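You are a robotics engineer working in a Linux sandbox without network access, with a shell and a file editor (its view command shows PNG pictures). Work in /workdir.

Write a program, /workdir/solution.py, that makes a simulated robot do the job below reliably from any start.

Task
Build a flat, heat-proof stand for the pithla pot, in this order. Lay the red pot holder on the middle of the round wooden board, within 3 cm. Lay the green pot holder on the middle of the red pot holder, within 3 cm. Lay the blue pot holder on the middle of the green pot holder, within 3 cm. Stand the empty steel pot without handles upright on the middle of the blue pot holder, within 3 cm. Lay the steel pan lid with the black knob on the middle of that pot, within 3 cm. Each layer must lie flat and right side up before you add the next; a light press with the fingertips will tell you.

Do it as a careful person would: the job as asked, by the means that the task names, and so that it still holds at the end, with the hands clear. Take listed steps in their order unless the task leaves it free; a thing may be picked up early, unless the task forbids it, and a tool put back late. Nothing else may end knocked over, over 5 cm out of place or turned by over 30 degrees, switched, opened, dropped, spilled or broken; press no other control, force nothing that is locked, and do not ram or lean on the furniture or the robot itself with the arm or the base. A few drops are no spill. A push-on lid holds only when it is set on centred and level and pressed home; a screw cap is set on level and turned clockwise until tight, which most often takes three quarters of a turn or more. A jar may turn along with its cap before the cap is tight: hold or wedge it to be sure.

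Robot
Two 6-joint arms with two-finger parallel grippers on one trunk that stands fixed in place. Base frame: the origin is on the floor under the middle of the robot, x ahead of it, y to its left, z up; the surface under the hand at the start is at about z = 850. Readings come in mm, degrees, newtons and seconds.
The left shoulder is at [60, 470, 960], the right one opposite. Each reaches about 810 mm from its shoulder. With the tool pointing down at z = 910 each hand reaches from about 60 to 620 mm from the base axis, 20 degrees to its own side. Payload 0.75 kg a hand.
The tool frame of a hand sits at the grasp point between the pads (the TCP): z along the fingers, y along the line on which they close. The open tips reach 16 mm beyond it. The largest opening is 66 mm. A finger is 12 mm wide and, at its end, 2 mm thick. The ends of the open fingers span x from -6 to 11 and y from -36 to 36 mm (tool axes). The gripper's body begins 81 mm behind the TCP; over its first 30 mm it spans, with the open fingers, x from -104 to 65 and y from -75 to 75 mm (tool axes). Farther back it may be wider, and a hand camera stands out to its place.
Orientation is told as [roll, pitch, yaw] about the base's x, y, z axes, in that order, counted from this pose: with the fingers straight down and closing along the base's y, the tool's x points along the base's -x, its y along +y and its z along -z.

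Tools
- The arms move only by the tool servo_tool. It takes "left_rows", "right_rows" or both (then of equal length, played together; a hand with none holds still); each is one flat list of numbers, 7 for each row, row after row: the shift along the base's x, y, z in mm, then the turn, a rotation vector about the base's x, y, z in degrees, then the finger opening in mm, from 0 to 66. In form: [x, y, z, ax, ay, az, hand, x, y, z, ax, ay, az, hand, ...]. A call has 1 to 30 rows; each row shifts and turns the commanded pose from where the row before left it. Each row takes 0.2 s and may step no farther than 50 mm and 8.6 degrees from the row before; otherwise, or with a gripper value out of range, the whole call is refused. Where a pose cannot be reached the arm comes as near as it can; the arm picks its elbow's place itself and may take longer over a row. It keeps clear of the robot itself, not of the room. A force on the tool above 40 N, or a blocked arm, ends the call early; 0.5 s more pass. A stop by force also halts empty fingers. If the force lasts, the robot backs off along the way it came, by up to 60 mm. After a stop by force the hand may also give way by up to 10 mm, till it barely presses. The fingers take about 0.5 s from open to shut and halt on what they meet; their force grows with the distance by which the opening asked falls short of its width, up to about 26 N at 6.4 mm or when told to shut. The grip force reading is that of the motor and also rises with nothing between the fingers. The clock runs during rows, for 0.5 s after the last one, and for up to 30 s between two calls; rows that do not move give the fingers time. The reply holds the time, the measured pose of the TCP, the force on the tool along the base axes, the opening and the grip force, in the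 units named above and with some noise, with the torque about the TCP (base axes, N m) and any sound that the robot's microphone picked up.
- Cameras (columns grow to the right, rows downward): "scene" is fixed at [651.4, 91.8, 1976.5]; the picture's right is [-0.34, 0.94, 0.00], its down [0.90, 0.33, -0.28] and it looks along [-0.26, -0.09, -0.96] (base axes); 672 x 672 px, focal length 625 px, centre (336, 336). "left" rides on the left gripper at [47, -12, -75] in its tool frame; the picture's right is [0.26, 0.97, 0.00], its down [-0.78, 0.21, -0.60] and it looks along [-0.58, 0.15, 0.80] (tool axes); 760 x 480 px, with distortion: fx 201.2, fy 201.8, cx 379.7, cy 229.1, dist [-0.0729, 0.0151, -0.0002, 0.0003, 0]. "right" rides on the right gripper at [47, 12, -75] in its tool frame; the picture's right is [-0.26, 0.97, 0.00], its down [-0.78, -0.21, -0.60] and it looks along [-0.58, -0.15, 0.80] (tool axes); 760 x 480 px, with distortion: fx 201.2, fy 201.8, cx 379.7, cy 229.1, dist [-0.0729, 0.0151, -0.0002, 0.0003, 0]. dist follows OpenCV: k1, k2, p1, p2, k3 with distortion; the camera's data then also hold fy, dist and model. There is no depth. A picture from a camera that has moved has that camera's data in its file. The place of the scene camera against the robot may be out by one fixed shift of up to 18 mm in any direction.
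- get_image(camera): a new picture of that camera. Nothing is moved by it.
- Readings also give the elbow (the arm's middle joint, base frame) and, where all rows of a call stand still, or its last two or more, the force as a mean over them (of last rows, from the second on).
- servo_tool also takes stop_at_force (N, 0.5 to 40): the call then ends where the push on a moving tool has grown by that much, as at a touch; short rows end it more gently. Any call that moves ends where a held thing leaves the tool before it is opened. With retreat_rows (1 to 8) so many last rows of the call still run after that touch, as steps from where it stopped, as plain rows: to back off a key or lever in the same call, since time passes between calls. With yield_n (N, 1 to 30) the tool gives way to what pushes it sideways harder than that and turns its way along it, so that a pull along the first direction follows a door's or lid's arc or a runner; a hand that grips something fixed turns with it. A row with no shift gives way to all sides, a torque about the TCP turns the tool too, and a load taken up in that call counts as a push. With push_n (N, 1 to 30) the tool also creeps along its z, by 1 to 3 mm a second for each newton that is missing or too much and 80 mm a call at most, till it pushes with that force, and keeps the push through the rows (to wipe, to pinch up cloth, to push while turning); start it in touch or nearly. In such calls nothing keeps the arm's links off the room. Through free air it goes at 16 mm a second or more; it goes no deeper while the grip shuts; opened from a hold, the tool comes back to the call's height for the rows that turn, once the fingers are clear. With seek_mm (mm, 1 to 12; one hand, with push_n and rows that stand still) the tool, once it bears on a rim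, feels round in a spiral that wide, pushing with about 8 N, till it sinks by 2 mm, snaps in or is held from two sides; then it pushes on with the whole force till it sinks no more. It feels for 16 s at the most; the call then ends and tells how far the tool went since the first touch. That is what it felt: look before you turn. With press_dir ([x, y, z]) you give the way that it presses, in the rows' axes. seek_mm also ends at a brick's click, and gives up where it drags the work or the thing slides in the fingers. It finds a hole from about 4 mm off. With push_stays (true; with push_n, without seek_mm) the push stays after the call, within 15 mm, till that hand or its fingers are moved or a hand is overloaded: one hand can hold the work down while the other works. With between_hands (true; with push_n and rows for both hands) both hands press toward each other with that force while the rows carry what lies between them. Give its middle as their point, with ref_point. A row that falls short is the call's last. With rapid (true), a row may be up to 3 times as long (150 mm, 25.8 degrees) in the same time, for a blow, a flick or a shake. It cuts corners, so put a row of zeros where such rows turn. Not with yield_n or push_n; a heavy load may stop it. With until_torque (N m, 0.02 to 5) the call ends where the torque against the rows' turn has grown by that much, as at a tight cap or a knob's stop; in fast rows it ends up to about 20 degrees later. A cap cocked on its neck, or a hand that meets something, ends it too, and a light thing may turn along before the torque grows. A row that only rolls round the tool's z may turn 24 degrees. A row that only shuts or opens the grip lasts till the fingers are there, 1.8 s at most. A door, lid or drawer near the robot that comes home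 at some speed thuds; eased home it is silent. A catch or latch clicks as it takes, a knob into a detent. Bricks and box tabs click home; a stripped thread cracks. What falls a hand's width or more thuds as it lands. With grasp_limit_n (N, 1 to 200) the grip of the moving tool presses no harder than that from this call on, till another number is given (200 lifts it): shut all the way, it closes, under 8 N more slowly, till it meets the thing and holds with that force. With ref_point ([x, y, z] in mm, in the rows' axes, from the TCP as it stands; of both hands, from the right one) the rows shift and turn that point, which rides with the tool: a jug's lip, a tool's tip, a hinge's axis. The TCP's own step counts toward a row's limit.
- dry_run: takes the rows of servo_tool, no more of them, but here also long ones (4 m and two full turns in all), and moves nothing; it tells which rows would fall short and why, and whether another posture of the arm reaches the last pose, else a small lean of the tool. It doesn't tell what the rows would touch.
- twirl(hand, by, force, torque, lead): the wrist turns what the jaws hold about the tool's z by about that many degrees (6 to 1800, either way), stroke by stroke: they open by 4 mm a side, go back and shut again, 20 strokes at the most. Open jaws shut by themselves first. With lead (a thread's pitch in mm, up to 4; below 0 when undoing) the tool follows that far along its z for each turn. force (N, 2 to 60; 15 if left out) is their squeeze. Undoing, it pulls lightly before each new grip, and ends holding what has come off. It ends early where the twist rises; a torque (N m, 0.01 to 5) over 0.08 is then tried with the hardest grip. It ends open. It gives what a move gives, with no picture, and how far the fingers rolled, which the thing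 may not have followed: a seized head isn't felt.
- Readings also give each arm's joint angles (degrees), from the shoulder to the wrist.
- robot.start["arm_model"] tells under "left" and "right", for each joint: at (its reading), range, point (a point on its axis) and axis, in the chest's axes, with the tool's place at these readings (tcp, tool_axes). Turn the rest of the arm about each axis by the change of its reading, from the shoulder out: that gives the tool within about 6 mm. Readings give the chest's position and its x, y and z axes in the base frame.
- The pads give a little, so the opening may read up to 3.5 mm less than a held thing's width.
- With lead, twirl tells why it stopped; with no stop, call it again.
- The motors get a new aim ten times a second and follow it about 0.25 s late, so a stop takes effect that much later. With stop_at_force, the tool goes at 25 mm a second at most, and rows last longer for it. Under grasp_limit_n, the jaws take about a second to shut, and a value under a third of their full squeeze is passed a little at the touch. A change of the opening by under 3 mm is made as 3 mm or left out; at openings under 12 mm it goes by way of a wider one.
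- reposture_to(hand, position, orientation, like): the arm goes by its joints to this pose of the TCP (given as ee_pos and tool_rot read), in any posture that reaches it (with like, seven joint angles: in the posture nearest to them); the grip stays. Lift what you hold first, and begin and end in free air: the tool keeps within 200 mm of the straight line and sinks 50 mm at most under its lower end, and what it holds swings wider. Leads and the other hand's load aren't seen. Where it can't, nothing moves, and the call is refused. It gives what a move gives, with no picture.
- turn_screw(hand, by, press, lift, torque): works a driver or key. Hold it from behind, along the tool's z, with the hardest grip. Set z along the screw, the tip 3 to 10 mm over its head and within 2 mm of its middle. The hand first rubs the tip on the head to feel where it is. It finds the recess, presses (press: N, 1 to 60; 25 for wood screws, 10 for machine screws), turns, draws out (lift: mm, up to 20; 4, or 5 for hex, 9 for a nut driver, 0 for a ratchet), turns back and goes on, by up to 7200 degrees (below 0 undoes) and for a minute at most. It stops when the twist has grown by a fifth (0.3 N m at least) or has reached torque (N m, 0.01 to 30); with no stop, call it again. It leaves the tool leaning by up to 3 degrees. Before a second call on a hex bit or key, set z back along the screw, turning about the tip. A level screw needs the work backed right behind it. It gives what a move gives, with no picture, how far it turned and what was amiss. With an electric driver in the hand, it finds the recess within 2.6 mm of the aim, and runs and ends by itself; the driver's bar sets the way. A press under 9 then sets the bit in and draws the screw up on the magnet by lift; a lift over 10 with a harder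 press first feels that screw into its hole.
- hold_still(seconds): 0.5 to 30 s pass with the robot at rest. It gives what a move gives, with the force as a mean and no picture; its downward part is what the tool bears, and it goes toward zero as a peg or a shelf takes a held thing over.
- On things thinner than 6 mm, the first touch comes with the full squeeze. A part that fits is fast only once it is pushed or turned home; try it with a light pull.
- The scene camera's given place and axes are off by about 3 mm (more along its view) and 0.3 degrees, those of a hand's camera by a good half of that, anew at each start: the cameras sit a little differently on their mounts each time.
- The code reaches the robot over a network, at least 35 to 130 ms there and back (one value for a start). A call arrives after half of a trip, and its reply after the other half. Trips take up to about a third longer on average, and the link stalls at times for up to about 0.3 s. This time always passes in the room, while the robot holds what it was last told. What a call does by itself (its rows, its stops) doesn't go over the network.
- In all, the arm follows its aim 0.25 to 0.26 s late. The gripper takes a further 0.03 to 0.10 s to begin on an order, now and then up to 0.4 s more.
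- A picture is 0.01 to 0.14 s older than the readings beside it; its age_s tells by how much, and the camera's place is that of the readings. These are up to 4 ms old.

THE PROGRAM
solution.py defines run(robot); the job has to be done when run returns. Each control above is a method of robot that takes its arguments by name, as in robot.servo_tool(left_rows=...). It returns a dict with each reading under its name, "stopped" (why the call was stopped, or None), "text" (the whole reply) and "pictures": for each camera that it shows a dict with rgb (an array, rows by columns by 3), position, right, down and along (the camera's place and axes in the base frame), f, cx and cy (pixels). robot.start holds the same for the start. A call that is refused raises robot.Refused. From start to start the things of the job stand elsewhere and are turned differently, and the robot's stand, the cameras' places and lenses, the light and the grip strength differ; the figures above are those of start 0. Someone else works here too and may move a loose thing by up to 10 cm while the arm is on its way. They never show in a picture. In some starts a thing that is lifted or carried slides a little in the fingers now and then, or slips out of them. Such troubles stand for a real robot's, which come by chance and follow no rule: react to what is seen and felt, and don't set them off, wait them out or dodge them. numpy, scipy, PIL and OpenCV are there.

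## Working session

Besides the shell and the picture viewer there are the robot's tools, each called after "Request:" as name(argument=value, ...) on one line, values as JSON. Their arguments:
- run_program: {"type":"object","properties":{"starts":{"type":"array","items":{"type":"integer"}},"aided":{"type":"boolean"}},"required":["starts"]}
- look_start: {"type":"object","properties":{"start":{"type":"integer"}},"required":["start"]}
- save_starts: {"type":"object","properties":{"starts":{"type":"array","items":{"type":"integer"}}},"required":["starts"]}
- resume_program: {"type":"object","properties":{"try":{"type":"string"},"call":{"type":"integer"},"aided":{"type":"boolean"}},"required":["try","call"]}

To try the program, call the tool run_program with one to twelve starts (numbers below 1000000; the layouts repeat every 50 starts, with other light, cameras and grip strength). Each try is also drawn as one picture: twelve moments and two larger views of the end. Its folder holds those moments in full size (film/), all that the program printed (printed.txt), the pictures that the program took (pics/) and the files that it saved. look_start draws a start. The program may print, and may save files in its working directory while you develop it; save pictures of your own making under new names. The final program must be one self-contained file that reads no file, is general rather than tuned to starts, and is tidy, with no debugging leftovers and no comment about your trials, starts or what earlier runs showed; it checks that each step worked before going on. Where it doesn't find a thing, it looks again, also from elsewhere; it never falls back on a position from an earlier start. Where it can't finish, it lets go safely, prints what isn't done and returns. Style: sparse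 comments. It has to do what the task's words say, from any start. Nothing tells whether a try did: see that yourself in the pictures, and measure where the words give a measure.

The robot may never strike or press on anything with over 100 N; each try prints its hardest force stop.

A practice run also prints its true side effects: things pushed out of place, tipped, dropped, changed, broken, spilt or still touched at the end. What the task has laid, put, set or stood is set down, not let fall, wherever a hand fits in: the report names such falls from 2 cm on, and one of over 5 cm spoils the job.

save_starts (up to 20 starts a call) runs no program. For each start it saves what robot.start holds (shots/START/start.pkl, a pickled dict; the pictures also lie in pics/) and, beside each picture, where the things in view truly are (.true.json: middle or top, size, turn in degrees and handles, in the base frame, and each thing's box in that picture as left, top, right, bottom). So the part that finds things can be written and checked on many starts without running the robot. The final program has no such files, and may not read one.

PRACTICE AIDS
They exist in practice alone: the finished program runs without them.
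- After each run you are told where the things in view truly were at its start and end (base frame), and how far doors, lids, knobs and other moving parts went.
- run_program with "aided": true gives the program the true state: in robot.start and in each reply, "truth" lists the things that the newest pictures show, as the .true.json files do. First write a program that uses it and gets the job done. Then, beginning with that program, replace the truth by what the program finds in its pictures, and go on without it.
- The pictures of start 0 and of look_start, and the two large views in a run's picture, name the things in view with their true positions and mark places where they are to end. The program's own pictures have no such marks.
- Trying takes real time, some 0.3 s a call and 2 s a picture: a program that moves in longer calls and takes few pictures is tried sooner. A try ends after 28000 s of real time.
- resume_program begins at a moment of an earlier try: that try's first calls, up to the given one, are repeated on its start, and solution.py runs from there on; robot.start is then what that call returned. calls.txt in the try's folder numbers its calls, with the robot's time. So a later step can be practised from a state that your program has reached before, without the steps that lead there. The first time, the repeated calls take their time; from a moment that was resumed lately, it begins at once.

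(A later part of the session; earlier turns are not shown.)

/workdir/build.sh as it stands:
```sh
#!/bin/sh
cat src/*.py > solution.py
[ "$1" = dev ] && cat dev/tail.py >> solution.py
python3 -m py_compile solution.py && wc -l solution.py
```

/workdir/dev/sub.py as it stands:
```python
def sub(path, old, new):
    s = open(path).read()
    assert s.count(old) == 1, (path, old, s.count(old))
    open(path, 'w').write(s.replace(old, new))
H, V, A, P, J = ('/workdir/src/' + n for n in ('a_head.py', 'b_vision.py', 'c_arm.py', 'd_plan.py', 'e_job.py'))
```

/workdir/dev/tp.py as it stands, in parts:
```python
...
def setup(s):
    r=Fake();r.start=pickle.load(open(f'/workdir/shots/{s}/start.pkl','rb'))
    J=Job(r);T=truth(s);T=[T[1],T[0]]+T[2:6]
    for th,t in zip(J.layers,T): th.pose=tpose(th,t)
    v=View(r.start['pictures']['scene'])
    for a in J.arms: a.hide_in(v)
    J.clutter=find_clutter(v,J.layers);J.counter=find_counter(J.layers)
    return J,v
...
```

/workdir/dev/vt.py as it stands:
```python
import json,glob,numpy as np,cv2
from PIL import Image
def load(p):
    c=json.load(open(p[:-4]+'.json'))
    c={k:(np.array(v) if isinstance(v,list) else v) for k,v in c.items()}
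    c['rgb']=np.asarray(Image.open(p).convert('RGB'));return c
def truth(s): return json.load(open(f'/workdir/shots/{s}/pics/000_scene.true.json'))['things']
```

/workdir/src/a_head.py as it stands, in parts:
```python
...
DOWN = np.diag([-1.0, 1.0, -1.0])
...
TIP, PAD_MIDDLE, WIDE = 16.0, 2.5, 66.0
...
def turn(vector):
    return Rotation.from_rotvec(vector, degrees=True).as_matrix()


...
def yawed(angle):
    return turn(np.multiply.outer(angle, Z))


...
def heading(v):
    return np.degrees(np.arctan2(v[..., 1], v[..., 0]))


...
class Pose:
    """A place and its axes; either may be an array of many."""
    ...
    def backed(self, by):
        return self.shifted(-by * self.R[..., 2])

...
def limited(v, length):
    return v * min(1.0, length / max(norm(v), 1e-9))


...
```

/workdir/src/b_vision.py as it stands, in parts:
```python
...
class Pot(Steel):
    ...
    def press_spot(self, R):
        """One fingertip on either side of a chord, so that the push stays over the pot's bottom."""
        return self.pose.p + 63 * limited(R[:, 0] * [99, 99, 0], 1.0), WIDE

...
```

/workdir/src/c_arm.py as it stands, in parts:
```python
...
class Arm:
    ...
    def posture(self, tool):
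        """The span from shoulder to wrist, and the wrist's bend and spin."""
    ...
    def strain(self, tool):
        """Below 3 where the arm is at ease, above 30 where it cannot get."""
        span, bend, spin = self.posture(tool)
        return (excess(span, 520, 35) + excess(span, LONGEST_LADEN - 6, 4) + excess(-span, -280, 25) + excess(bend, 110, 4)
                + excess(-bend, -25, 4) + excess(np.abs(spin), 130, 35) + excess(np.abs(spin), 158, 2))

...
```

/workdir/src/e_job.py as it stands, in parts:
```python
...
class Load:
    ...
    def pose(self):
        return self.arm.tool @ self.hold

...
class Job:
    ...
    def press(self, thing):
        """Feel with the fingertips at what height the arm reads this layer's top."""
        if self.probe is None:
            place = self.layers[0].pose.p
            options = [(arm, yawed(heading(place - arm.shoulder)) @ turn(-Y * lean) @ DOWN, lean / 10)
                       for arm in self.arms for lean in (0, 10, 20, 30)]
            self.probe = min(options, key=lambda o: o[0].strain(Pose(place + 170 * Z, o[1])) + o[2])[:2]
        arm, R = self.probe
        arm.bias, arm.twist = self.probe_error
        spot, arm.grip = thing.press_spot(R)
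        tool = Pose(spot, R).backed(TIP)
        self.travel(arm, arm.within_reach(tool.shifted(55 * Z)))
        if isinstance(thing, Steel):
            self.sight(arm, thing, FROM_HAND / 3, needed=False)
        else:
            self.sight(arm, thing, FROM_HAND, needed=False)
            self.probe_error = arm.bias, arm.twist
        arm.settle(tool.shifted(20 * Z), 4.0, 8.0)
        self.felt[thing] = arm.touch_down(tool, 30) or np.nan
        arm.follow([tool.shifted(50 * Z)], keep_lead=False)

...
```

```bash
cd /workdir; awk '/choose pan/{c++} c>=1' runs/015_start22/log.txt | cut -c1-190 | head -84
```

```text
  => choose pan l left cost 2 lean 20 camx -0.9 stack [362.4 123.8 992.5]
TAKE pan lid
  [397] l p [564.5 346.4 961.1] lead [6.3 1.  0.1] [ 0.4 -1.6  0.8] op 65.9 f [-18.6   3.6  -2.6] [493.7  58.2   3.4] 
SIGHT pan lid
  [398] PIC 65 left truth [590.0, 340.0, 870.0] yaw -90.0 tilt 0 z [850.0, 889.0]
  => sight None bias [-2.2  8.5 -1.8] twist [-1.1  1.3  0.4]
  [399] l p [577.9 344.9 944.4] lead [ 1.5  1.  -7. ] [ 0.6 -0.9  0.3] op 65.9 f [ 4.9 -0.2  6.8] [488.3  51.6   1.1] 
  [400] l p [573.3 345.8 933.7] lead [ 1.2  0.1 -3.3] [ 0.5 -0.8  0. ] op 65.9 f [ 6.3 -1.5  6.7] [482.7  50.4   1.4] 
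SIGHT pan lid
  [401] PIC 66 left truth [590.0, 340.0, 870.0] yaw -90.0 tilt 0 z [850.0, 889.0]
  => sight None bias [-1.9 10.7 -2. ] twist [-1.3  1.2  0.4]
  [402] l p [576.2 342.5 915.7] lead [ 4.7 -1.7 -1.2] [ 0.6 -1.1  0.3] op 65.9 f [-6.7  2.4  2.9] [482.2  48.7   1.6] 
SIGHT pan lid
  [403] PIC 67 left truth [590.0, 340.0, 870.0] yaw -90.0 tilt 0 z [850.0, 889.0]
  => sight None bias [-1.5 11.3 -1.8] twist [-1.4  1.3  0.4]
  [404] l p [585.9 337.6 891.5] lead [ 6.  -1.3  2.5] [ 0.2 -1.9  0.4] op 65.9 f [-18.3   5.7   0.3] [487.2  46.8   0.8] 
  [405] l p [588.2 335.7 892.4] lead [5.  1.  5.2] [ 0.4 -2.   0.6] op 65.9 f [-9.2  2.   0.7] [487.3  46.    0.9] 
  [406] l p [589.4 335.9 892.6] lead [3.8 0.8 5. ] [ 0.4 -1.6  0.5] op 30.8 f [-0.5 -0.5  3.3] [487.   45.5   0.8] 
  [407] l p [587.7 336.5 904.9] lead [ 5.5  0.2 27.7] [-0.2 -3.8  0.4] op 30.8 f [ -3.    1.1 -11.4] [496.4  50.9   0.8] 
  [408] l p [590.3 336.4 927.8] lead [ 4.6 -0.3 27.5] [-0.3 -4.1  0.3] op 30.8 f [ 5.8 -0.4 -9. ] [498.9  51.8   0.8] 
MEASURE_HOLD
  [409] PIC 68 left truth [591.0, 339.0, 905.0] yaw -90.0 tilt 0 z [884.0, 925.0]
  => measure_hold hold [17.2  0.1 36.1] lean [-0.2 -0.8  0. ] pose [585.1 348.9 886.2] op 30.8
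  [410] PIC 69 scene truth [591.0, 339.0, 905.0] yaw -90.0 tilt 0 z [884.0, 925.0]
CARRY
  [411] l p [ 558.4  296.7 1025.1] lead [0. 0. 0.] [0. 0. 0.] op 0.0 f [ 7.2 -1.9  3.7] [521.   66.9  -5. ] stopped in row 6 (left hand): the held thing left the tool; the commanded pose is 
TROUBLE carry the left arm was stopped: stopped in row 6 (left hand): the held thing left the tool; the commanded pose is now the measured one
TROUBLE lay the left arm was stopped: stopped in row 6 (left hand): the held thing left the tool; the commanded pose is now the measured one
RECOVER
LET_GO
  [412] l p [ 558.5  296.8 1025.1] lead [-0.1 -0.1  0. ] [0. 0. 0.] op 65.9 f [-2.2  0.9 -1.1] [521.   66.9  -5. ] 
  [413] l p [ 540.5  300.7 1074.7] lead [-4.8  2.  16.3] [-0.5 -1.6 -0.2] op 65.9 f [-0.3 -0.1 -9.5] [537.4  77.3  -4.9] 
SURVEY
  [414] l p [ 123.6  232.4 1080.2] lead [-2.1  6.3 -8.4] [0.6 0.1 0.1] op 65.9 f [  4.4 -12.2   5.6] [399.6  91.9  -0.6] 
  [415] PIC 70 scene truth [573.0, 317.0, 870.0] yaw -91.0 tilt 0 z [850.0, 889.0]
  => survey rou[362.1 128.5 861. ]0 red[368.2 131.9 878. ]178 gre[361.6 132.2 888.5]-126 blu[353.4 131.4 899. ]-92 ste[362.4 123.8 991.5]8 pan[569.5 325.8 851. ]-2 off [  7.    9.4   8.2  11
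LAY pan lid
CHOOSE pan lid
  => choose pan l left cost 3 lean 20 camx -0.7 stack [362.4 123.8 992.5]
TAKE pan lid
  [416] l p [547.6 333.2 970.3] lead [ 5.4  0.5 -4.7] [ 0.7 -0.6  0.2] op 65.9 f [-18.2   2.9  -2.9] [488.9  60.7  41.1] 
SIGHT pan lid
  [417] PIC 71 left truth [573.0, 317.0, 870.0] yaw -91.0 tilt 0 z [850.0, 889.0]
  => sight None bias [-4.1  7.4 -0.4] twist [-1.3  0.7  0.3]
  [418] l p [564.5 332.8 937.5] lead [ 3.5 -2.1 -6.2] [ 1.  0. -0.] op 65.9 f [-11.    3.    1.7] [490.3  56.2  41.6] 
SIGHT pan lid
  [419] PIC 72 left truth [573.0, 317.0, 870.0] yaw -91.0 tilt 0 z [850.0, 889.0]
  => sight None bias [-3.5  8.8 -0.1] twist [-1.5  0.8  0.4]
  [420] l p [566.  322.6 915.6] lead [ 4.4 -1.1 -5.8] [ 0.9 -0.4  0.3] op 65.9 f [-9.9  2.9  2.7] [490.4  54.4  41.1] 
SIGHT pan lid
  [421] PIC 73 left truth [573.0, 317.0, 870.0] yaw -91.0 tilt 0 z [850.0, 889.0]
  => sight None bias [-3.9  8.3 -0.3] twist [-1.3  0.7  0.4]
  [422] l p [573.2 320.4 893.4] lead [ 4.1 -3.6 -5.6] [ 0.8 -0.5 -0.1] op 65.9 f [-16.1   5.    2.3] [490.8  51.6  41. ] 
  [423] l p [574.1 319.1 893.5] lead [ 3.2 -2.3 -5.7] [ 0.9 -0.2 -0.1] op 30.7 f [-11.7   3.8   0.7] [490.8  51.2  41.1] 
  [424] l p [572.6 318.  907.4] lead [ 4.7 -1.2 15.4] [ 0.4 -2.2 -0.1] op 30.7 f [ -7.3   2.2 -10.9] [500.5  56.4  39.4] 
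  [425] l p [574.4 318.1 920.5] lead [ 4.4 -0.2 23.4] [ 0.3 -3.2  0.1] op 30.7 f [  1.9  -0.7 -10.5] [502.   56.9  39.8] 
MEASURE_HOLD
  [426] PIC 74 left truth [577.0, 317.0, 897.0] yaw -91.0 tilt 1 z [876.0, 919.0]
  => measure_hold hold [13.9  0.3 38.9] lean [-0.   0.1  0. ] pose [570.3 326.5 878.9] op 30.7
  [427] PIC 75 scene truth [577.0, 317.0, 897.0] yaw -91.0 tilt 1 z [876.0, 919.0]
CARRY
  [428] l p [572.6 314.4 994. ] lead [0. 0. 0.] [0. 0. 0.] op 0.0 f [-0.7  0.6 -1.4] [525.   67.7  37. ] stopped in row 3 (left hand): the held thing left the tool; the commanded pose is now
TROUBLE carry the left arm was stopped: stopped in row 3 (left hand): the held thing left the tool; the commanded pose is now the measured one
TROUBLE lay the left arm was stopped: stopped in row 3 (left hand): the held thing left the tool; the commanded pose is now the measured one
RECOVER
LET_GO
  [429] l p [572.6 314.4 993.9] lead [0.  0.  0.1] [0. 0. 0.] op 65.7 f [ 2.9 -1.1  2.3] [525.   67.7  37. ] 
  [430] l p [ 557.1  329.5 1042.6] lead [-0.7  2.6 17.1] [-0.4 -1.7  0.3] op 65.7 f [ -1.3  -0.7 -10.8] [537.7  77.6  36.8] 
SURVEY
  [431] l p [ 128.4  238.1 1075.2] lead [-4.5  3.6 -4.9] [0.  0.7 0.1] op 65.7 f [ 3.3 -8.2  0.5] [395.1  92.    0.4] 
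  [432] PIC 76 scene truth [577.0, 317.0, 870.0] yaw -93.0 tilt 0 z [850.0, 889.0]
  => survey rou[362.1 128.5 861. ]0 red[368.2 131.9 878. ]178 gre[361.6 132.2 888.5]-126 blu[353.4 131.4 899. ]-92 ste[362.4 123.8 991.5]5 pan[573.4 326.  851. ]2 off [  7.    9.4   8.2  11.
LAY pan lid
CHOOSE pan lid
  => choose pan l left cost 3 lean 20 camx -0.9 stack [362.4 123.8 992.5]
TAKE pan lid
  [433] l p [544.9 324.  968.4] lead [ 6.7 -0.2 -4.4] [-1.3 -0.1  0.4] op 65.7 f [-18.4   5.3  -1.7] [479.3  55.9  -5.5] 
SIGHT pan lid
  [434] PIC 77 left truth [577.0, 317.0, 870.0] yaw -93.0 tilt 0 z [850.0, 889.0]
  => sight None bias [-3.4  8.8 -2.4] twist [-0.9  1.3  0.7]
  [435] l p [563.4 321.2 938.1] lead [ 4.4 -0.4 -4.4] [-1.1  0.2  0.1] op 65.7 f [-18.7   5.2  -1.4] [480.   50.3  -4.4] 
SIGHT pan lid
  [436] PIC 78 left truth [577.0, 317.0, 870.0] yaw -93.0 tilt 0 z [850.0, 889.0]
  => sight None bias [-2.8  9.5 -2.1] twist [-0.8  1.3  0.7]
```

```bash
cd /workdir; grep "=> press" runs/015_start20/log.txt; awk '/PRESS pan/{c++} c==1' runs/015_start20/log.txt | cut -c1-190 | head -14;  awk '/PRESS pan/{c++} c==2' runs/015_start20/log.txt | cut -c1-190 | head -24; for d in runs/015*; do echo $d $(grep "=> press" $d/log.txt | sed 's/.*felt \(\S*\) top.*/\1/' | awk 'NR>1{printf "%.1f ", $1-p} {p=$1}'); done
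```

```text
  => press round felt 890.0 top 872
  => press red p felt 901.1 top 882
  => press green felt 911.4 top 893
  => press blue  felt 922.4 top 904
  => press steel felt 1007.2 top 991
  => press pan l felt 1060.1 top 1030
  => press pan l felt 1048.0 top 1030
PRESS pan lid
  [379] l p [ 386.   116.4 1113.2] lead [-1.3 -3.1 -8.3] [0.3 0.8 0.2] op 11.9 f [-2.9  3.9  1.6] [590.7 111.6   5.4] 
SIGHT pan lid
  [380] PIC 71 left truth [417.0, 80.0, 1010.0] yaw -92.0 tilt 3 z [981.0, 1039.0]
  => sight None bias [12.5  4.  -0.4] twist [ 0.7  1.9 -2.6]
  [381] l p [ 408.8   73.3 1061.4] lead [ 0.6 -3.1 -2.8] [-0.5  0.   0.4] op 11.9 f [-6.1  6.4 -2.6] [605.8 117.6   2. ] 
  [382] l p [ 411.9   69.8 1054.7] lead [-1.5  0.4  0.9] [-0.4  0.3  0.3] op 11.9 f [ 1.1 -0.4 -1.3] [605.7 116.1   2. ] 
  [383] l p [ 411.1   70.1 1060.1] lead [-1.3  1.8 -7.5] [0.4 1.  0.3] op 11.9 f [  9.8 -10.5  13.7] [604.3 113.2   2. ] 
  [384] l p [ 409.    72.3 1063.6] lead [ 0.8 -0.4 -3.5] [-0.1  0.6  0.3] op 11.9 f [-6.5  7.9 -2.8] [605.5 116.3   1.9] 
  [385] l p [ 384.9  101.3 1086. ] lead [-3.4  3.6 10.9] [-1.3 -0.7  0.3] op 11.9 f [ 18.8 -22.1  13.4] [588.3 109.1   2.3] 
  => press pan l felt 1060.1 top 1030
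LAY pan lid
  [386] l p [ 109.7  243.5 1077.9] lead [-2.2  2.5 -7.5] [-0.1  0.6  0.3] op 11.9 f [ 3.3 -8.5  3.1] [389.3  92.   -4.9] 
CHOOSE pan lid
PRESS pan lid
  [420] l p [ 387.1  113.3 1111.9] lead [-1.5 -1.1 -8.4] [0.  0.7 0.5] op 12.2 f [ 7.  -6.9 10.1] [592.8 112.3   3.7] 
SIGHT pan lid
  [421] PIC 80 left truth [418.0, 79.0, 1010.0] yaw -88.0 tilt 3 z [981.0, 1040.0]
  => sight None bias [12.8  4.7 -0. ] twist [ 0.4  1.9 -2.8]
  [422] l p [ 410.5   71.8 1062.8] lead [ 0.  -1.1 -4.7] [-0.3  0.6  0.5] op 12.2 f [-8.8 11.3 -4.6] [605.6 116.3   1.7] 
  [423] l p [ 412.2   69.7 1051.9] lead [-0.9  0.9  3.2] [-0.8  0.1  0.5] op 12.2 f [ 8.7 -8.6  4.1] [604.8 114.2   1.7] 
  [424] l p [ 412.6   70.  1047.8] lead [-1.4  1.7  4.3] [-1.   0.1  0.5] op 12.2 f [ 15.5 -17.3  11.3] [603.5 112.4   1.8] 
  [425] l p [ 411.7   70.9 1048.2] lead [-0.9  1.6  0.9] [-0.6  0.4  0.5] op 11.9 f [ 17.6 -20.4  16.2] [601.  109.9   1.8] 
  [426] l p [ 411.5   71.  1048. ] lead [-0.7  1.5 -1.9] [-0.5  0.5  0.5] op 12.2 f [ 18.1 -21.5  17.8] [600.1 109.1   1.8] 
  [427] l p [ 410.5   72.2 1061. ] lead [ 0.3  0.3 -4.4] [-0.3  0.7  0.5] op 12.2 f [-14.2  16.8 -10.8] [604.2 113.6   1.8] 
  [428] l p [ 385.2  101.  1089.4] lead [-3.6  3.5  7.1] [-0.9 -0.3  0.3] op 12.2 f [ 21.5 -23.4  14.2] [589.  109.3   2.1] 
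  => press pan l felt 1048.0 top 1030
SURVEY
  [429] l p [ 108.7  242.9 1078.2] lead [-1.5  2.4 -8.2] [-0.3  0.6  0.4] op 12.2 f [  3.3 -10.8   8.1] [390.3  92.2  -5.6] 
  [430] PIC 81 scene truth [419.0, 79.0, 1010.0] yaw -88.0 tilt 3 z [981.0, 1039.0]
  => survey rou[436.7  87.6 861. ]-0 red[430.8  81.8 878. ]75 gre[432.6  79.7 888.5]105 blu[436.7  79.6 899. ]135 ste[425.1  73.5 991.5]12 pan[424.9  76.4 992.5]0 off [ 8.2  4.6  4.1 14.6  2
runs/015_start11 10.4 10.4 10.0 87.1 40.0
runs/015_start14 10.9 10.4 10.0 84.3 43.2
runs/015_start15 10.6 10.4 10.4 87.9 38.8
runs/015_start17 10.8 11.0 9.9 83.7 44.0
runs/015_start18 11.2 10.4 10.8 81.9 45.2
runs/015_start19 10.7 10.4 10.3 89.9 37.8
runs/015_start20 11.1 10.3 11.0 84.8 52.9 -12.1
runs/015_start22 10.9 10.4 10.5 86.8 39.2
runs/015_start24 10.7 10.8 10.2
runs/015_start31 10.6 10.4 10.3 84.8 41.8
runs/015_start38 10.4 10.6 10.4 86.8 40.3
runs/015_start8 10.7 10.7 10.0 -918.4 0.0 0.0 1008.9 37.9
```

```bash
cd /workdir; ls runs/015_start18 runs/015_start18/film; for d in runs/015*; do echo $d $(grep -A3 "PRESS steel" $d/log.txt | grep PIC | head -1 | sed 's/.*truth//') $(grep -B1 "LAY pan" $d/log.txt | head -1 | sed 's/.*blu\(.*\)pan.*/\1/'); done; grep -h "PIC.*scene" -B1 runs/015_start18/log.txt | grep -A1 "\] [lr] p" | grep "87[0-9]\.0\]\|88[0-9]\.0\]\|89[0-9]\.0\]" | cut -c1-120
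```

```text
runs/015_start18:
calls.txt
film
film.png
log.txt
pics
printed.txt
solution.py

runs/015_start18/film:
00_0s.png
01_38s.png
02_69s.png
03_99s.png
04_145s.png
05_192s.png
06_265s.png
07_316s.png
08_351s.png
09_390s.png
10_427s.png
11_467s.png
runs/015_start11 [367.0, 172.0, 947.0] yaw 7.0 tilt 1 z [901.0, 993.0] [374.8 171.5 899. ]132 ste[370. 174.8 991.5]-4
runs/015_start14 [415.0, 126.0, 947.0] yaw -4.0 tilt 1 z [901.0, 993.0] [418.9 128.9 899. ]-138 ste[414.9 130.5 991.5]-13
runs/015_start15 [367.0, 102.0, 947.0] yaw 7.0 tilt 2 z [899.0, 995.0] [366.9 116.5 899. ]-117 ste[363.6 101.6 991.5]-0
runs/015_start17 [366.0, 114.0, 947.0] yaw 2.0 tilt 1 z [902.0, 993.0] [362.9 116.6 899. ]-90 ste[366.9 104. 991.5]0
runs/015_start18 [319.0, 171.0, 947.0] yaw -177.0 tilt 2 z [900.0, 995.0] [324.6 175.1 899. ]-162 ste[315.7 185.9 991.5]7
runs/015_start19 [370.0, 82.0, 947.0] yaw -68.0 tilt 3 z [898.0, 997.0] [380.1 81.5 899. ]-152 ste[372.4 74.8 991.5]-0
runs/015_start20 [419.0, 82.0, 947.0] yaw -109.0 tilt 3 z [898.0, 996.0] [436.7 79.6 899. ]135 ste[425.1 73.5 991.5]-16
runs/015_start22 [364.0, 119.0, 947.0] yaw -156.0 tilt 2 z [899.0, 995.0] [353.4 131.4 899. ]-92 ste[362.4 123.8 991.5]-11
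runs/015_start24
runs/015_start31 [371.0, 172.0, 947.0] yaw -78.0 tilt 3 z [898.0, 996.0] [375.5 158.3 899. ]86 ste[368.7 164.1 991.5]-1
runs/015_start38 [365.0, 118.0, 947.0] yaw -82.0 tilt 2 z [899.0, 995.0] [365.2 117.4 899. ]87 ste[363.7 116.6 991.5]-12
runs/015_start8 [417.0, 116.0, 947.0] yaw -43.0 tilt 3 z [898.0, 996.0] [423.7 127.7 899. ]-155 ste[417.1 116.4 991.5]2
  [20] PIC 2 scene truth [318.0, 176.0, 861.0] yaw -88.0 tilt 0 z [850.0, 872.0]
  [71] PIC 11 scene truth [313.0, 184.0, 878.0] yaw 1.0 tilt 0 z [872.0, 884.0]
  [91] PIC 12 scene truth [313.0, 184.0, 878.0] yaw 1.0 tilt 0 z [872.0, 884.0]
  [117] PIC 19 scene truth [332.0, -55.0, 893.0] yaw 76.0 tilt 3 z [881.0, 906.0]
  [181] PIC 28 scene truth [312.0, 174.0, 878.0] yaw 2.0 tilt 0 z [872.0, 884.0]
  [201] PIC 29 scene truth [311.0, 168.0, 888.0] yaw 76.0 tilt 1 z [880.0, 897.0]
  [225] PIC 36 scene truth [329.0, -75.0, 885.0] yaw 60.0 tilt 1 z [877.0, 892.0]
  [290] PIC 45 scene truth [315.0, 166.0, 899.0] yaw 107.0 tilt 2 z [889.0, 908.0]
  [309] PIC 46 scene truth [315.0, 166.0, 899.0] yaw 107.0 tilt 2 z [889.0, 908.0]
  [338] PIC 54 scene truth [351.0, -49.0, 894.0] yaw -174.0 tilt 0 z [850.0, 938.0]
```

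View /workdir/runs/015_start18/film.png

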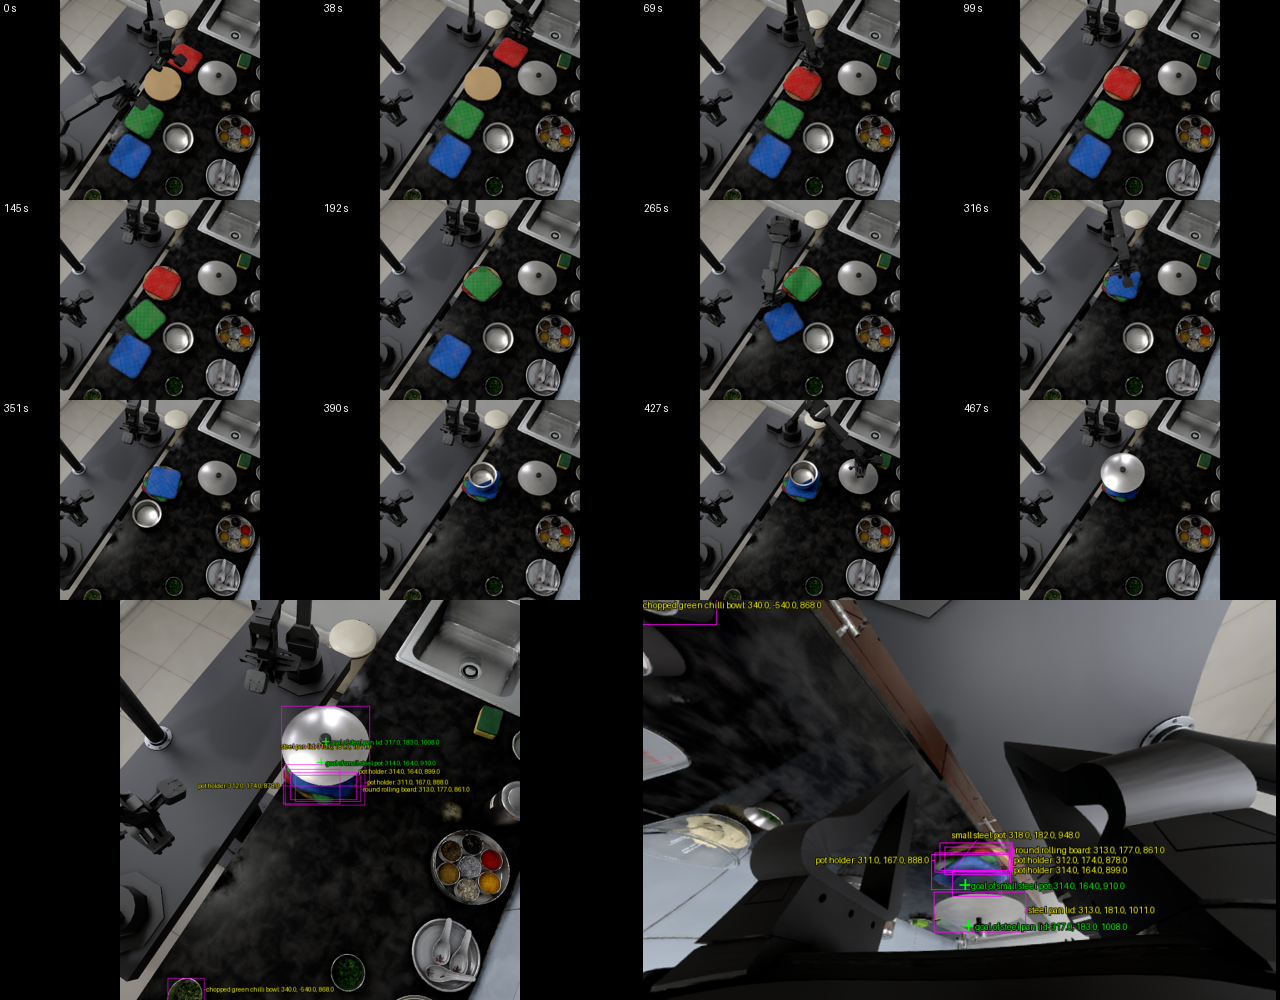

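```bash
cd /workdir; awk '/PRESS steel/{c++} c==1' runs/015_start18/log.txt | cut -c1-170 | head -32
```

```text
PRESS steel pot
  [378] l p [ 277.2  213.3 1069.4] lead [ 1.4 -0.9 -6.4] [ 0.2 -0.9  0.5] op 65.9 f [-7.5  7.8 -4.4] [454.2  90.    1.2] 
SIGHT steel pot
  [379] PIC 63 left truth [319.0, 171.0, 947.0] yaw -177.0 tilt 2 z [900.0, 995.0]
  => sight None bias [-15.8   7.9   1.4] twist [-1.2 -0.9  5. ]
  [380] l p [ 292.   210.9 1029.1] lead [ 0.8  1.6 -9.5] [ 0.9 -0.   0.2] op 65.9 f [ 0.1 -1.1  5.7] [438.8  83.4   4. ] 
  [381] l p [ 292.3  212.  1026.2] lead [ 0.2  1.8 -8.5] [ 0.8 -0.1  0.2] op 65.9 f [-0.1 -2.   5.2] [436.8  82.9   4.2] 
  [382] l p [ 291.4  213.3 1022.7] lead [ 0.7  1.1 -7. ] [ 0.7 -0.3  0.2] op 65.9 f [ 2.2 -3.2  5.8] [434.3  82.5   4.2] 
  [383] l p [ 291.   213.8 1020.9] lead [ 1.1  0.7 -7.1] [ 0.6 -0.4  0.2] op 65.9 f [ 2.  -3.3  6.4] [433.   82.3   4.2] 
  [384] l p [ 291.9  213.9 1019.7] lead [ 0.4  0.4 -7.8] [ 0.7 -0.3  0.2] op 65.9 f [ 1.1 -3.2  6.2] [432.1  81.8   4.3] 
  [385] l p [ 291.3  214.2 1017.2] lead [ 0.7 -0.2 -7.3] [ 0.7 -0.3  0.2] op 65.9 f [ 2.6 -3.3  5.3] [430.4  81.5   4.3] 
  [386] l p [ 291.6  213.9 1016.2] lead [ 0.5 -0.3 -8.2] [ 0.7 -0.3  0.2] op 65.9 f [ 1.9 -1.5  6.4] [429.9  81.2   4.3] 
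  [387] l p [ 291.7  213.6 1015.1] lead [ 0.3 -0.3 -9. ] [ 0.8 -0.2  0.2] op 65.9 f [ 2.1 -2.   6.3] [429.2  80.9   4.3] 
  [388] l p [ 290.9  213.6 1013.9] lead [ 0.9 -0.4 -9.8] [ 0.8 -0.2  0.3] op 65.9 f [ 2.7 -1.6  5.8] [428.   80.6   4.3] 
  [389] l p [ 291.   213.2 1012.1] lead [ 1.1 -0.1 -9.9] [ 0.9 -0.1  0.3] op 65.9 f [ 0.9 -0.8  6.4] [427.   80.2   4.2] 
  [390] l p [ 291.6  212.7 1011.7] lead [  0.7   0.5 -11.4] [ 1.1 -0.   0.3] op 65.9 f [1.5 0.  7. ] [426.8  79.9   4.3] 
  [391] l p [ 291.6  212.4 1010.1] lead [  0.7   0.8 -11.8] [1.1 0.  0.3] op 65.9 f [-0.2 -0.5  7.5] [425.8  79.5   4.2] 
  [392] l p [ 291.5  212.5 1008.8] lead [  0.7   1.2 -12.4] [1.1 0.  0.3] op 65.9 f [ 1.7 -3.7 11.8] [424.9  79.3   4.2] 
  [393] l p [ 291.6  212.6 1007.4] lead [  0.5   1.5 -13. ] [1.2 0.2 0.3] op 65.9 f [ 2.6 -3.7 12.2] [423.7  78.9   4.2] 
  [394] l p [ 292.1  213.9 1005.5] lead [ -0.1   0.6 -13. ] [1.1 0.1 0.2] op 65.9 f [ 3.2 -4.9 13.5] [422.4  78.6   4.2] 
  [395] l p [ 292.1  213.8 1004.2] lead [ -0.4   0.5 -13.6] [1.1 0.3 0.2] op 65.9 f [ 3.1 -6.   6. ] [421.4  78.2   4.2] 
  [396] l p [ 292.9  213.1 1003.2] lead [ -1.6   0.9 -14.6] [1.3 0.4 0.3] op 65.9 f [ 3.2 -1.9 14.7] [421.1  77.9   4.2] 
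  [397] l p [ 292.3  214.  1002.7] lead [ -1.7   0.2 -16. ] [1.1 0.4 0.1] op 65.9 f [ 6.7 -5.3 21.8] [420.2  77.8   4. ] 
  [398] l p [ 292.   214.7 1002.6] lead [ -1.4  -0.5 -11.1] [1.  0.3 0.1] op 65.9 f [-0.2  2.   9.5] [420.1  78.    4. ] 
  [399] l p [ 290.   212.8 1055.9] lead [1.4 0.6 0.2] [ 0.  -0.7 -0.2] op 65.9 f [-3.8  4.9 -6.8] [457.8  90.1   4.7] 
  => press steel felt 1002.7 top 991
SURVEY
  [400] l p [ 137.5  238.9 1071.2] lead [-1.7  3.2 -2.6] [-0.4 -1.4  0.1] op 65.9 f [  4.4 -11.4   5.2] [398.7  93.4   8.5] 
  [401] PIC 64 scene truth [317.0, 183.0, 948.0] yaw -175.0 tilt 2 z [901.0, 995.0]
  => survey rou[315.1 181.8 861. ]0 red[311.8 177.7 878. ]92 gre[320.8 170.  888.5]166 blu[324.6 175.1 899. ]-162 ste[315.7 185.9 991.5]7 pan[590.1 397.4 851. ]-6 off [  
LAY pan lid
CHOOSE pan lid
```

```bash
cd /workdir/dev && cat > st7.py <<'EOF'
import re,glob,sys,numpy as np
np.set_printoptions(precision=1,suppress=True,linewidth=200)
out=[]
for f in sorted(sum([glob.glob(f'/workdir/runs/{p}*/log.txt') for p in sys.argv[1:]],[])):
    seq=[];sec='';prev=None
    def flush():
        if len(seq)>=4:
            a=np.array(seq);zc=a[-1,0];base=[];worst=-9;after=0
            for z,dz,step,fz in a:
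                if len(base)>=2 and z>zc+3.0: worst=max(worst,fz-np.median(base))
                if dz>0.4*step: base.append(fz)
            if len(base)>=2: out.append((worst,f.split('/')[-2],sec,a[-1,3]-np.median(base),a[:,3],a[:,0]-zc))
        seq.clear()
    for l in open(f):
        m=re.match(r'\s+\[(\d+)\] ([lr]) p \[(.*?)\] lead \[(.*?)\] \[(.*?)\] op (\S+) f \[(.*?)\]',l)
        if not m:
            flush()
            if l.split() and l.split()[0] in('PRESS','TAKE'): sec=l.strip();th=' '.join(l.split()[1:])
            if l.startswith('SET_DOWN'): sec='SET '+th
            continue
        p=np.array(m[3].split(),float);c=p+np.array(m[4].split(),float)
        if prev is not None and -3.15<c[2]-prev[1][2]<-1.35 and np.hypot(*(c-prev[1])[:2])<2.3:
            seq.append((p[2],prev[0][2]-p[2],prev[1][2]-c[2],float(m[7].split()[2])))
        else: flush()
        prev=p,c
out.sort(key=lambda o:-o[0])
print(len(out),np.percentile([o[0] for o in out],[50,90,95,99]),np.percentile([o[3] for o in out],[5,50,95,100]))
for o in out[:14]: print(f'{o[0]:.1f}',o[1],o[2],f'{o[3]:.1f}\n   fz',o[4],'\n    z',o[5])
EOF
python3 st7.py 013 014 015
```

```text
468 [0.7 2.2 3.1 6.5] [ 1.6  9.4 14.7 18.4]
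11.6 014_start7 SET blue pot holder 16.2
   fz [ 1.7  1.   5.5  5.5  4.2  5.5  5.5  6.4  6.   7.2  7.9  9.2 10.  14.  14.6 17.8 15.5 17.3 22.6] 
    z [27.4 24.8 24.7 23.5 19.7 17.3 17.  14.8 13.3 12.3 10.2  8.6  7.6  6.9  4.8  4.   1.1  0.4  0. ]
10.8 013_start13 SET blue pot holder 15.8
   fz [ 0.9  0.5  0.8  0.9  1.3  2.   0.8  2.9  2.8  3.   2.4  2.   3.1  3.4  4.2  3.7  6.9 11.1 11.6 13.4 13.6 14.7 17.2 16.4 18.4 18.8] 
    z [34.3 32.4 30.4 27.4 26.4 22.3 22.6 22.9 20.6 18.7 16.5 14.6 13.3 11.7 10.6  9.6  7.6  6.4  4.9  3.6  3.1  1.7  0.3  0.2  0.1  0. ]
10.0 014_start3 SET blue pot holder 8.3
   fz [ 2.9  2.5  5.2  4.6  5.4  5.2  5.   7.   7.8  9.9 11.3 11.2 11.5 13.8 15.4 15.5 15.6 12.2 13.8 17.2 18.9] 
    z [38.6 37.1 36.7 35.5 33.8 31.  28.2 25.8 25.1 23.5 22.4 20.3 17.6 16.3 14.8 12.4 10.1  5.3  1.6  0.8  0. ]
8.8 014_start10 SET blue pot holder 14.8
   fz [-5.4 -1.8  0.9  0.2  0.9  1.1 -0.2  2.5  3.3  4.4  6.7  6.9  8.2  9.8  9.8 12.4 12.1 13.5 15.9] 
    z [22.4 22.8 21.2 18.5 16.7 14.  12.1 11.5  9.8  8.7  6.1  5.7  4.3  4.1  3.8  2.4  1.4  0.5  0. ]
7.0 014_start11 SET blue pot holder 13.4
   fz [ 3.3  4.8  6.1  6.6  6.3  6.3  6.3  9.5 10.1  9.6 11.1 12.5 13.4 10.9 14.5 15.6 21.5] 
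    z [23.6 22.6 21.2 19.1 17.  14.6 12.6 10.8  9.6  8.6  7.2  5.9  5.2  1.9  1.4  0.9  0. ]
6.3 013_start9 SET blue pot holder 11.5
   fz [ 4.1  5.6  5.4  5.3  5.8  7.7  9.9 11.6 11.9 11.  11.6 12.3 12.9 13.6 13.5 15.2 19.8 23.1] 
    z [31.5 29.2 26.1 23.5 20.4 18.1 18.  17.2 15.8 13.9 11.4  9.1  7.9  6.2  3.8  0.3  0.1  0. ]
6.0 014_start12 SET blue pot holder 12.9
   fz [ 0.4  0.1  0.7  0.7  0.7  1.7  1.5  1.9  2.1  3.4  3.8  3.5  2.7  6.4  6.5  7.6  5.6  7.   8.6 13.1 16.4] 
    z [30.3 28.  27.2 24.9 23.1 21.6 19.  18.6 18.  15.6 14.3 11.4 11.2 10.3  8.9  7.1  5.2  2.5  0.4  0.1  0. ]
5.9 015_start18 PRESS steel pot 15.4
   fz [ 5.2  5.8  6.4  6.2  5.3  6.4  6.3  5.8  6.4  7.   7.5 11.8 12.2 13.5  6.  14.7 21.8] 
    z [23.5 20.  18.2 17.  14.5 13.5 12.4 11.2  9.4  9.   7.4  6.1  4.7  2.8  1.5  0.5  0. ]
5.6 015_start18 TAKE blue pot holder 10.3
   fz [-1.8  2.9  2.2  5.8  4.   8.3 13.4] 
    z [11.3 10.4  7.4  5.8  0.1  0.   0. ]
5.2 014_start6 SET green pot holder 15.7
   fz [ 1.7  2.6  6.8  5.9  6.4  5.8  5.4  6.3  7.2  7.1  8.2 10.3 11.5 11.1 14.2 16.4 16.6 22.8] 
    z [27.8 26.4 25.7 23.  20.2 17.8 15.7 13.8 12.2  9.8  8.6  8.   6.3  4.6  2.7  1.7  0.1  0. ]
4.9 014_start14 SET green pot holder 12.5
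   fz [ 0.7  0.9  1.3  1.6  1.7  2.1  1.5  1.6  3.   3.4  2.2  3.3  3.3  3.7  4.8  5.6  7.   7.9  8.3 11.5 14.7] 
    z [29.6 29.2 27.9 27.1 25.2 22.4 19.9 18.2 17.8 16.1 11.8 10.4  8.2  7.5  6.9  5.5  3.5  2.7  1.   0.1  0. ]
4.7 014_start5 SET red pot holder 15.0
   fz [-1.3 -0.8  0.1 -0.3  0.2  0.6  0.5  2.   3.   3.4  5.   4.5  5.9  6.4  8.  17.7] 
    z [19.3 17.5 15.4 13.5 12.5 11.  10.7  8.8  8.1  7.   5.7  4.3  2.5  1.1  0.4  0. ]
4.5 015_start20 TAKE blue pot holder 11.7
   fz [ 1.6  1.3  6.   8.7 13.  15.5] 
    z [ 8.7  5.5  4.  -0.1  0.   0. ]
4.5 014_start12 SET red pot holder 8.1
   fz [ 0.6  2.2  3.4  6.2  6.7  6.6  6.8  5.1 13.2] 
    z [17.  15.2 12.6 11.8  9.5  6.1  3.2  0.5  0. ]
```

```bash
cd /workdir/dev && python3 - <<'EOF'
from sub import *
sub(V, '''        """One fingertip on either side of a chord, so that the push stays over the pot's bottom."""
        return self.pose.p + 63 * limited(R[:, 0] * [99, 99, 0], 1.0), WIDE''',
'''        """On the rim, one fingertip at either end of a chord."""
        return self.pose.p + yawed(heading(R[:, 0])) @ (67 * X), WIDE''')
sub(J, 'place + 170 * Z', 'place + 190 * Z')
EOF
cat > t9.py <<'EOF'
from tp import *
J,v=setup(0)
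for x in (280,320,370,420,470,520):
    s=''
    for y in (-30,20,70,120,170,220,270):
        place=np.array([x,y,861.])
        options = [(arm, yawed(heading(place - arm.shoulder)) @ turn(-Y * lean) @ DOWN, lean / 10) for arm in J.arms for lean in (0, 10, 20, 30)]
        a,R,l=min(options, key=lambda o: o[0].strain(Pose(place + 190 * Z, o[1])) + o[2])
        s+=f'{a.side[0]}{l*10:2.0f} {a.posture(Pose(place+[0,0,1030+20-861],R).backed(TIP))[0]:.0f} | '
    print(x,s)
print(sorted(set(tuple(truth(s)[1]['centre'][:2]) for s in range(40))))
EOF
python3 t9.py
```

```text
280 r10 546 | l10 554 | l 0 550 | l 0 514 | l 0 482 | l 0 452 | l 0 427 | 
320 r20 526 | l20 533 | l10 534 | l 0 533 | l 0 501 | l 0 473 | l 0 449 | 
370 r20 549 | l20 556 | l10 558 | l 0 559 | l 0 529 | l 0 502 | l 0 479 | 
420 r30 537 | l30 544 | l20 549 | l10 555 | l 0 560 | l 0 535 | l 0 513 | 
470 r30 566 | l30 572 | l30 541 | l20 550 | l10 559 | l10 536 | l 0 549 | 
520 r30 597 | l30 603 | l30 573 | l30 546 | l30 521 | l20 537 | l10 554 | 
[(318.0, 176.0), (331.0, 112.0), (331.0, 207.0), (333.0, 103.0), (369.0, 127.0), (370.0, 20.0), (370.0, 70.0), (370.0, 120.0), (370.0, 170.0), (370.0, 220.0), (420.0, 120.0)]
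```

```bash
cd /workdir && ./build.sh dev
```

```text
1163 solution.py
```

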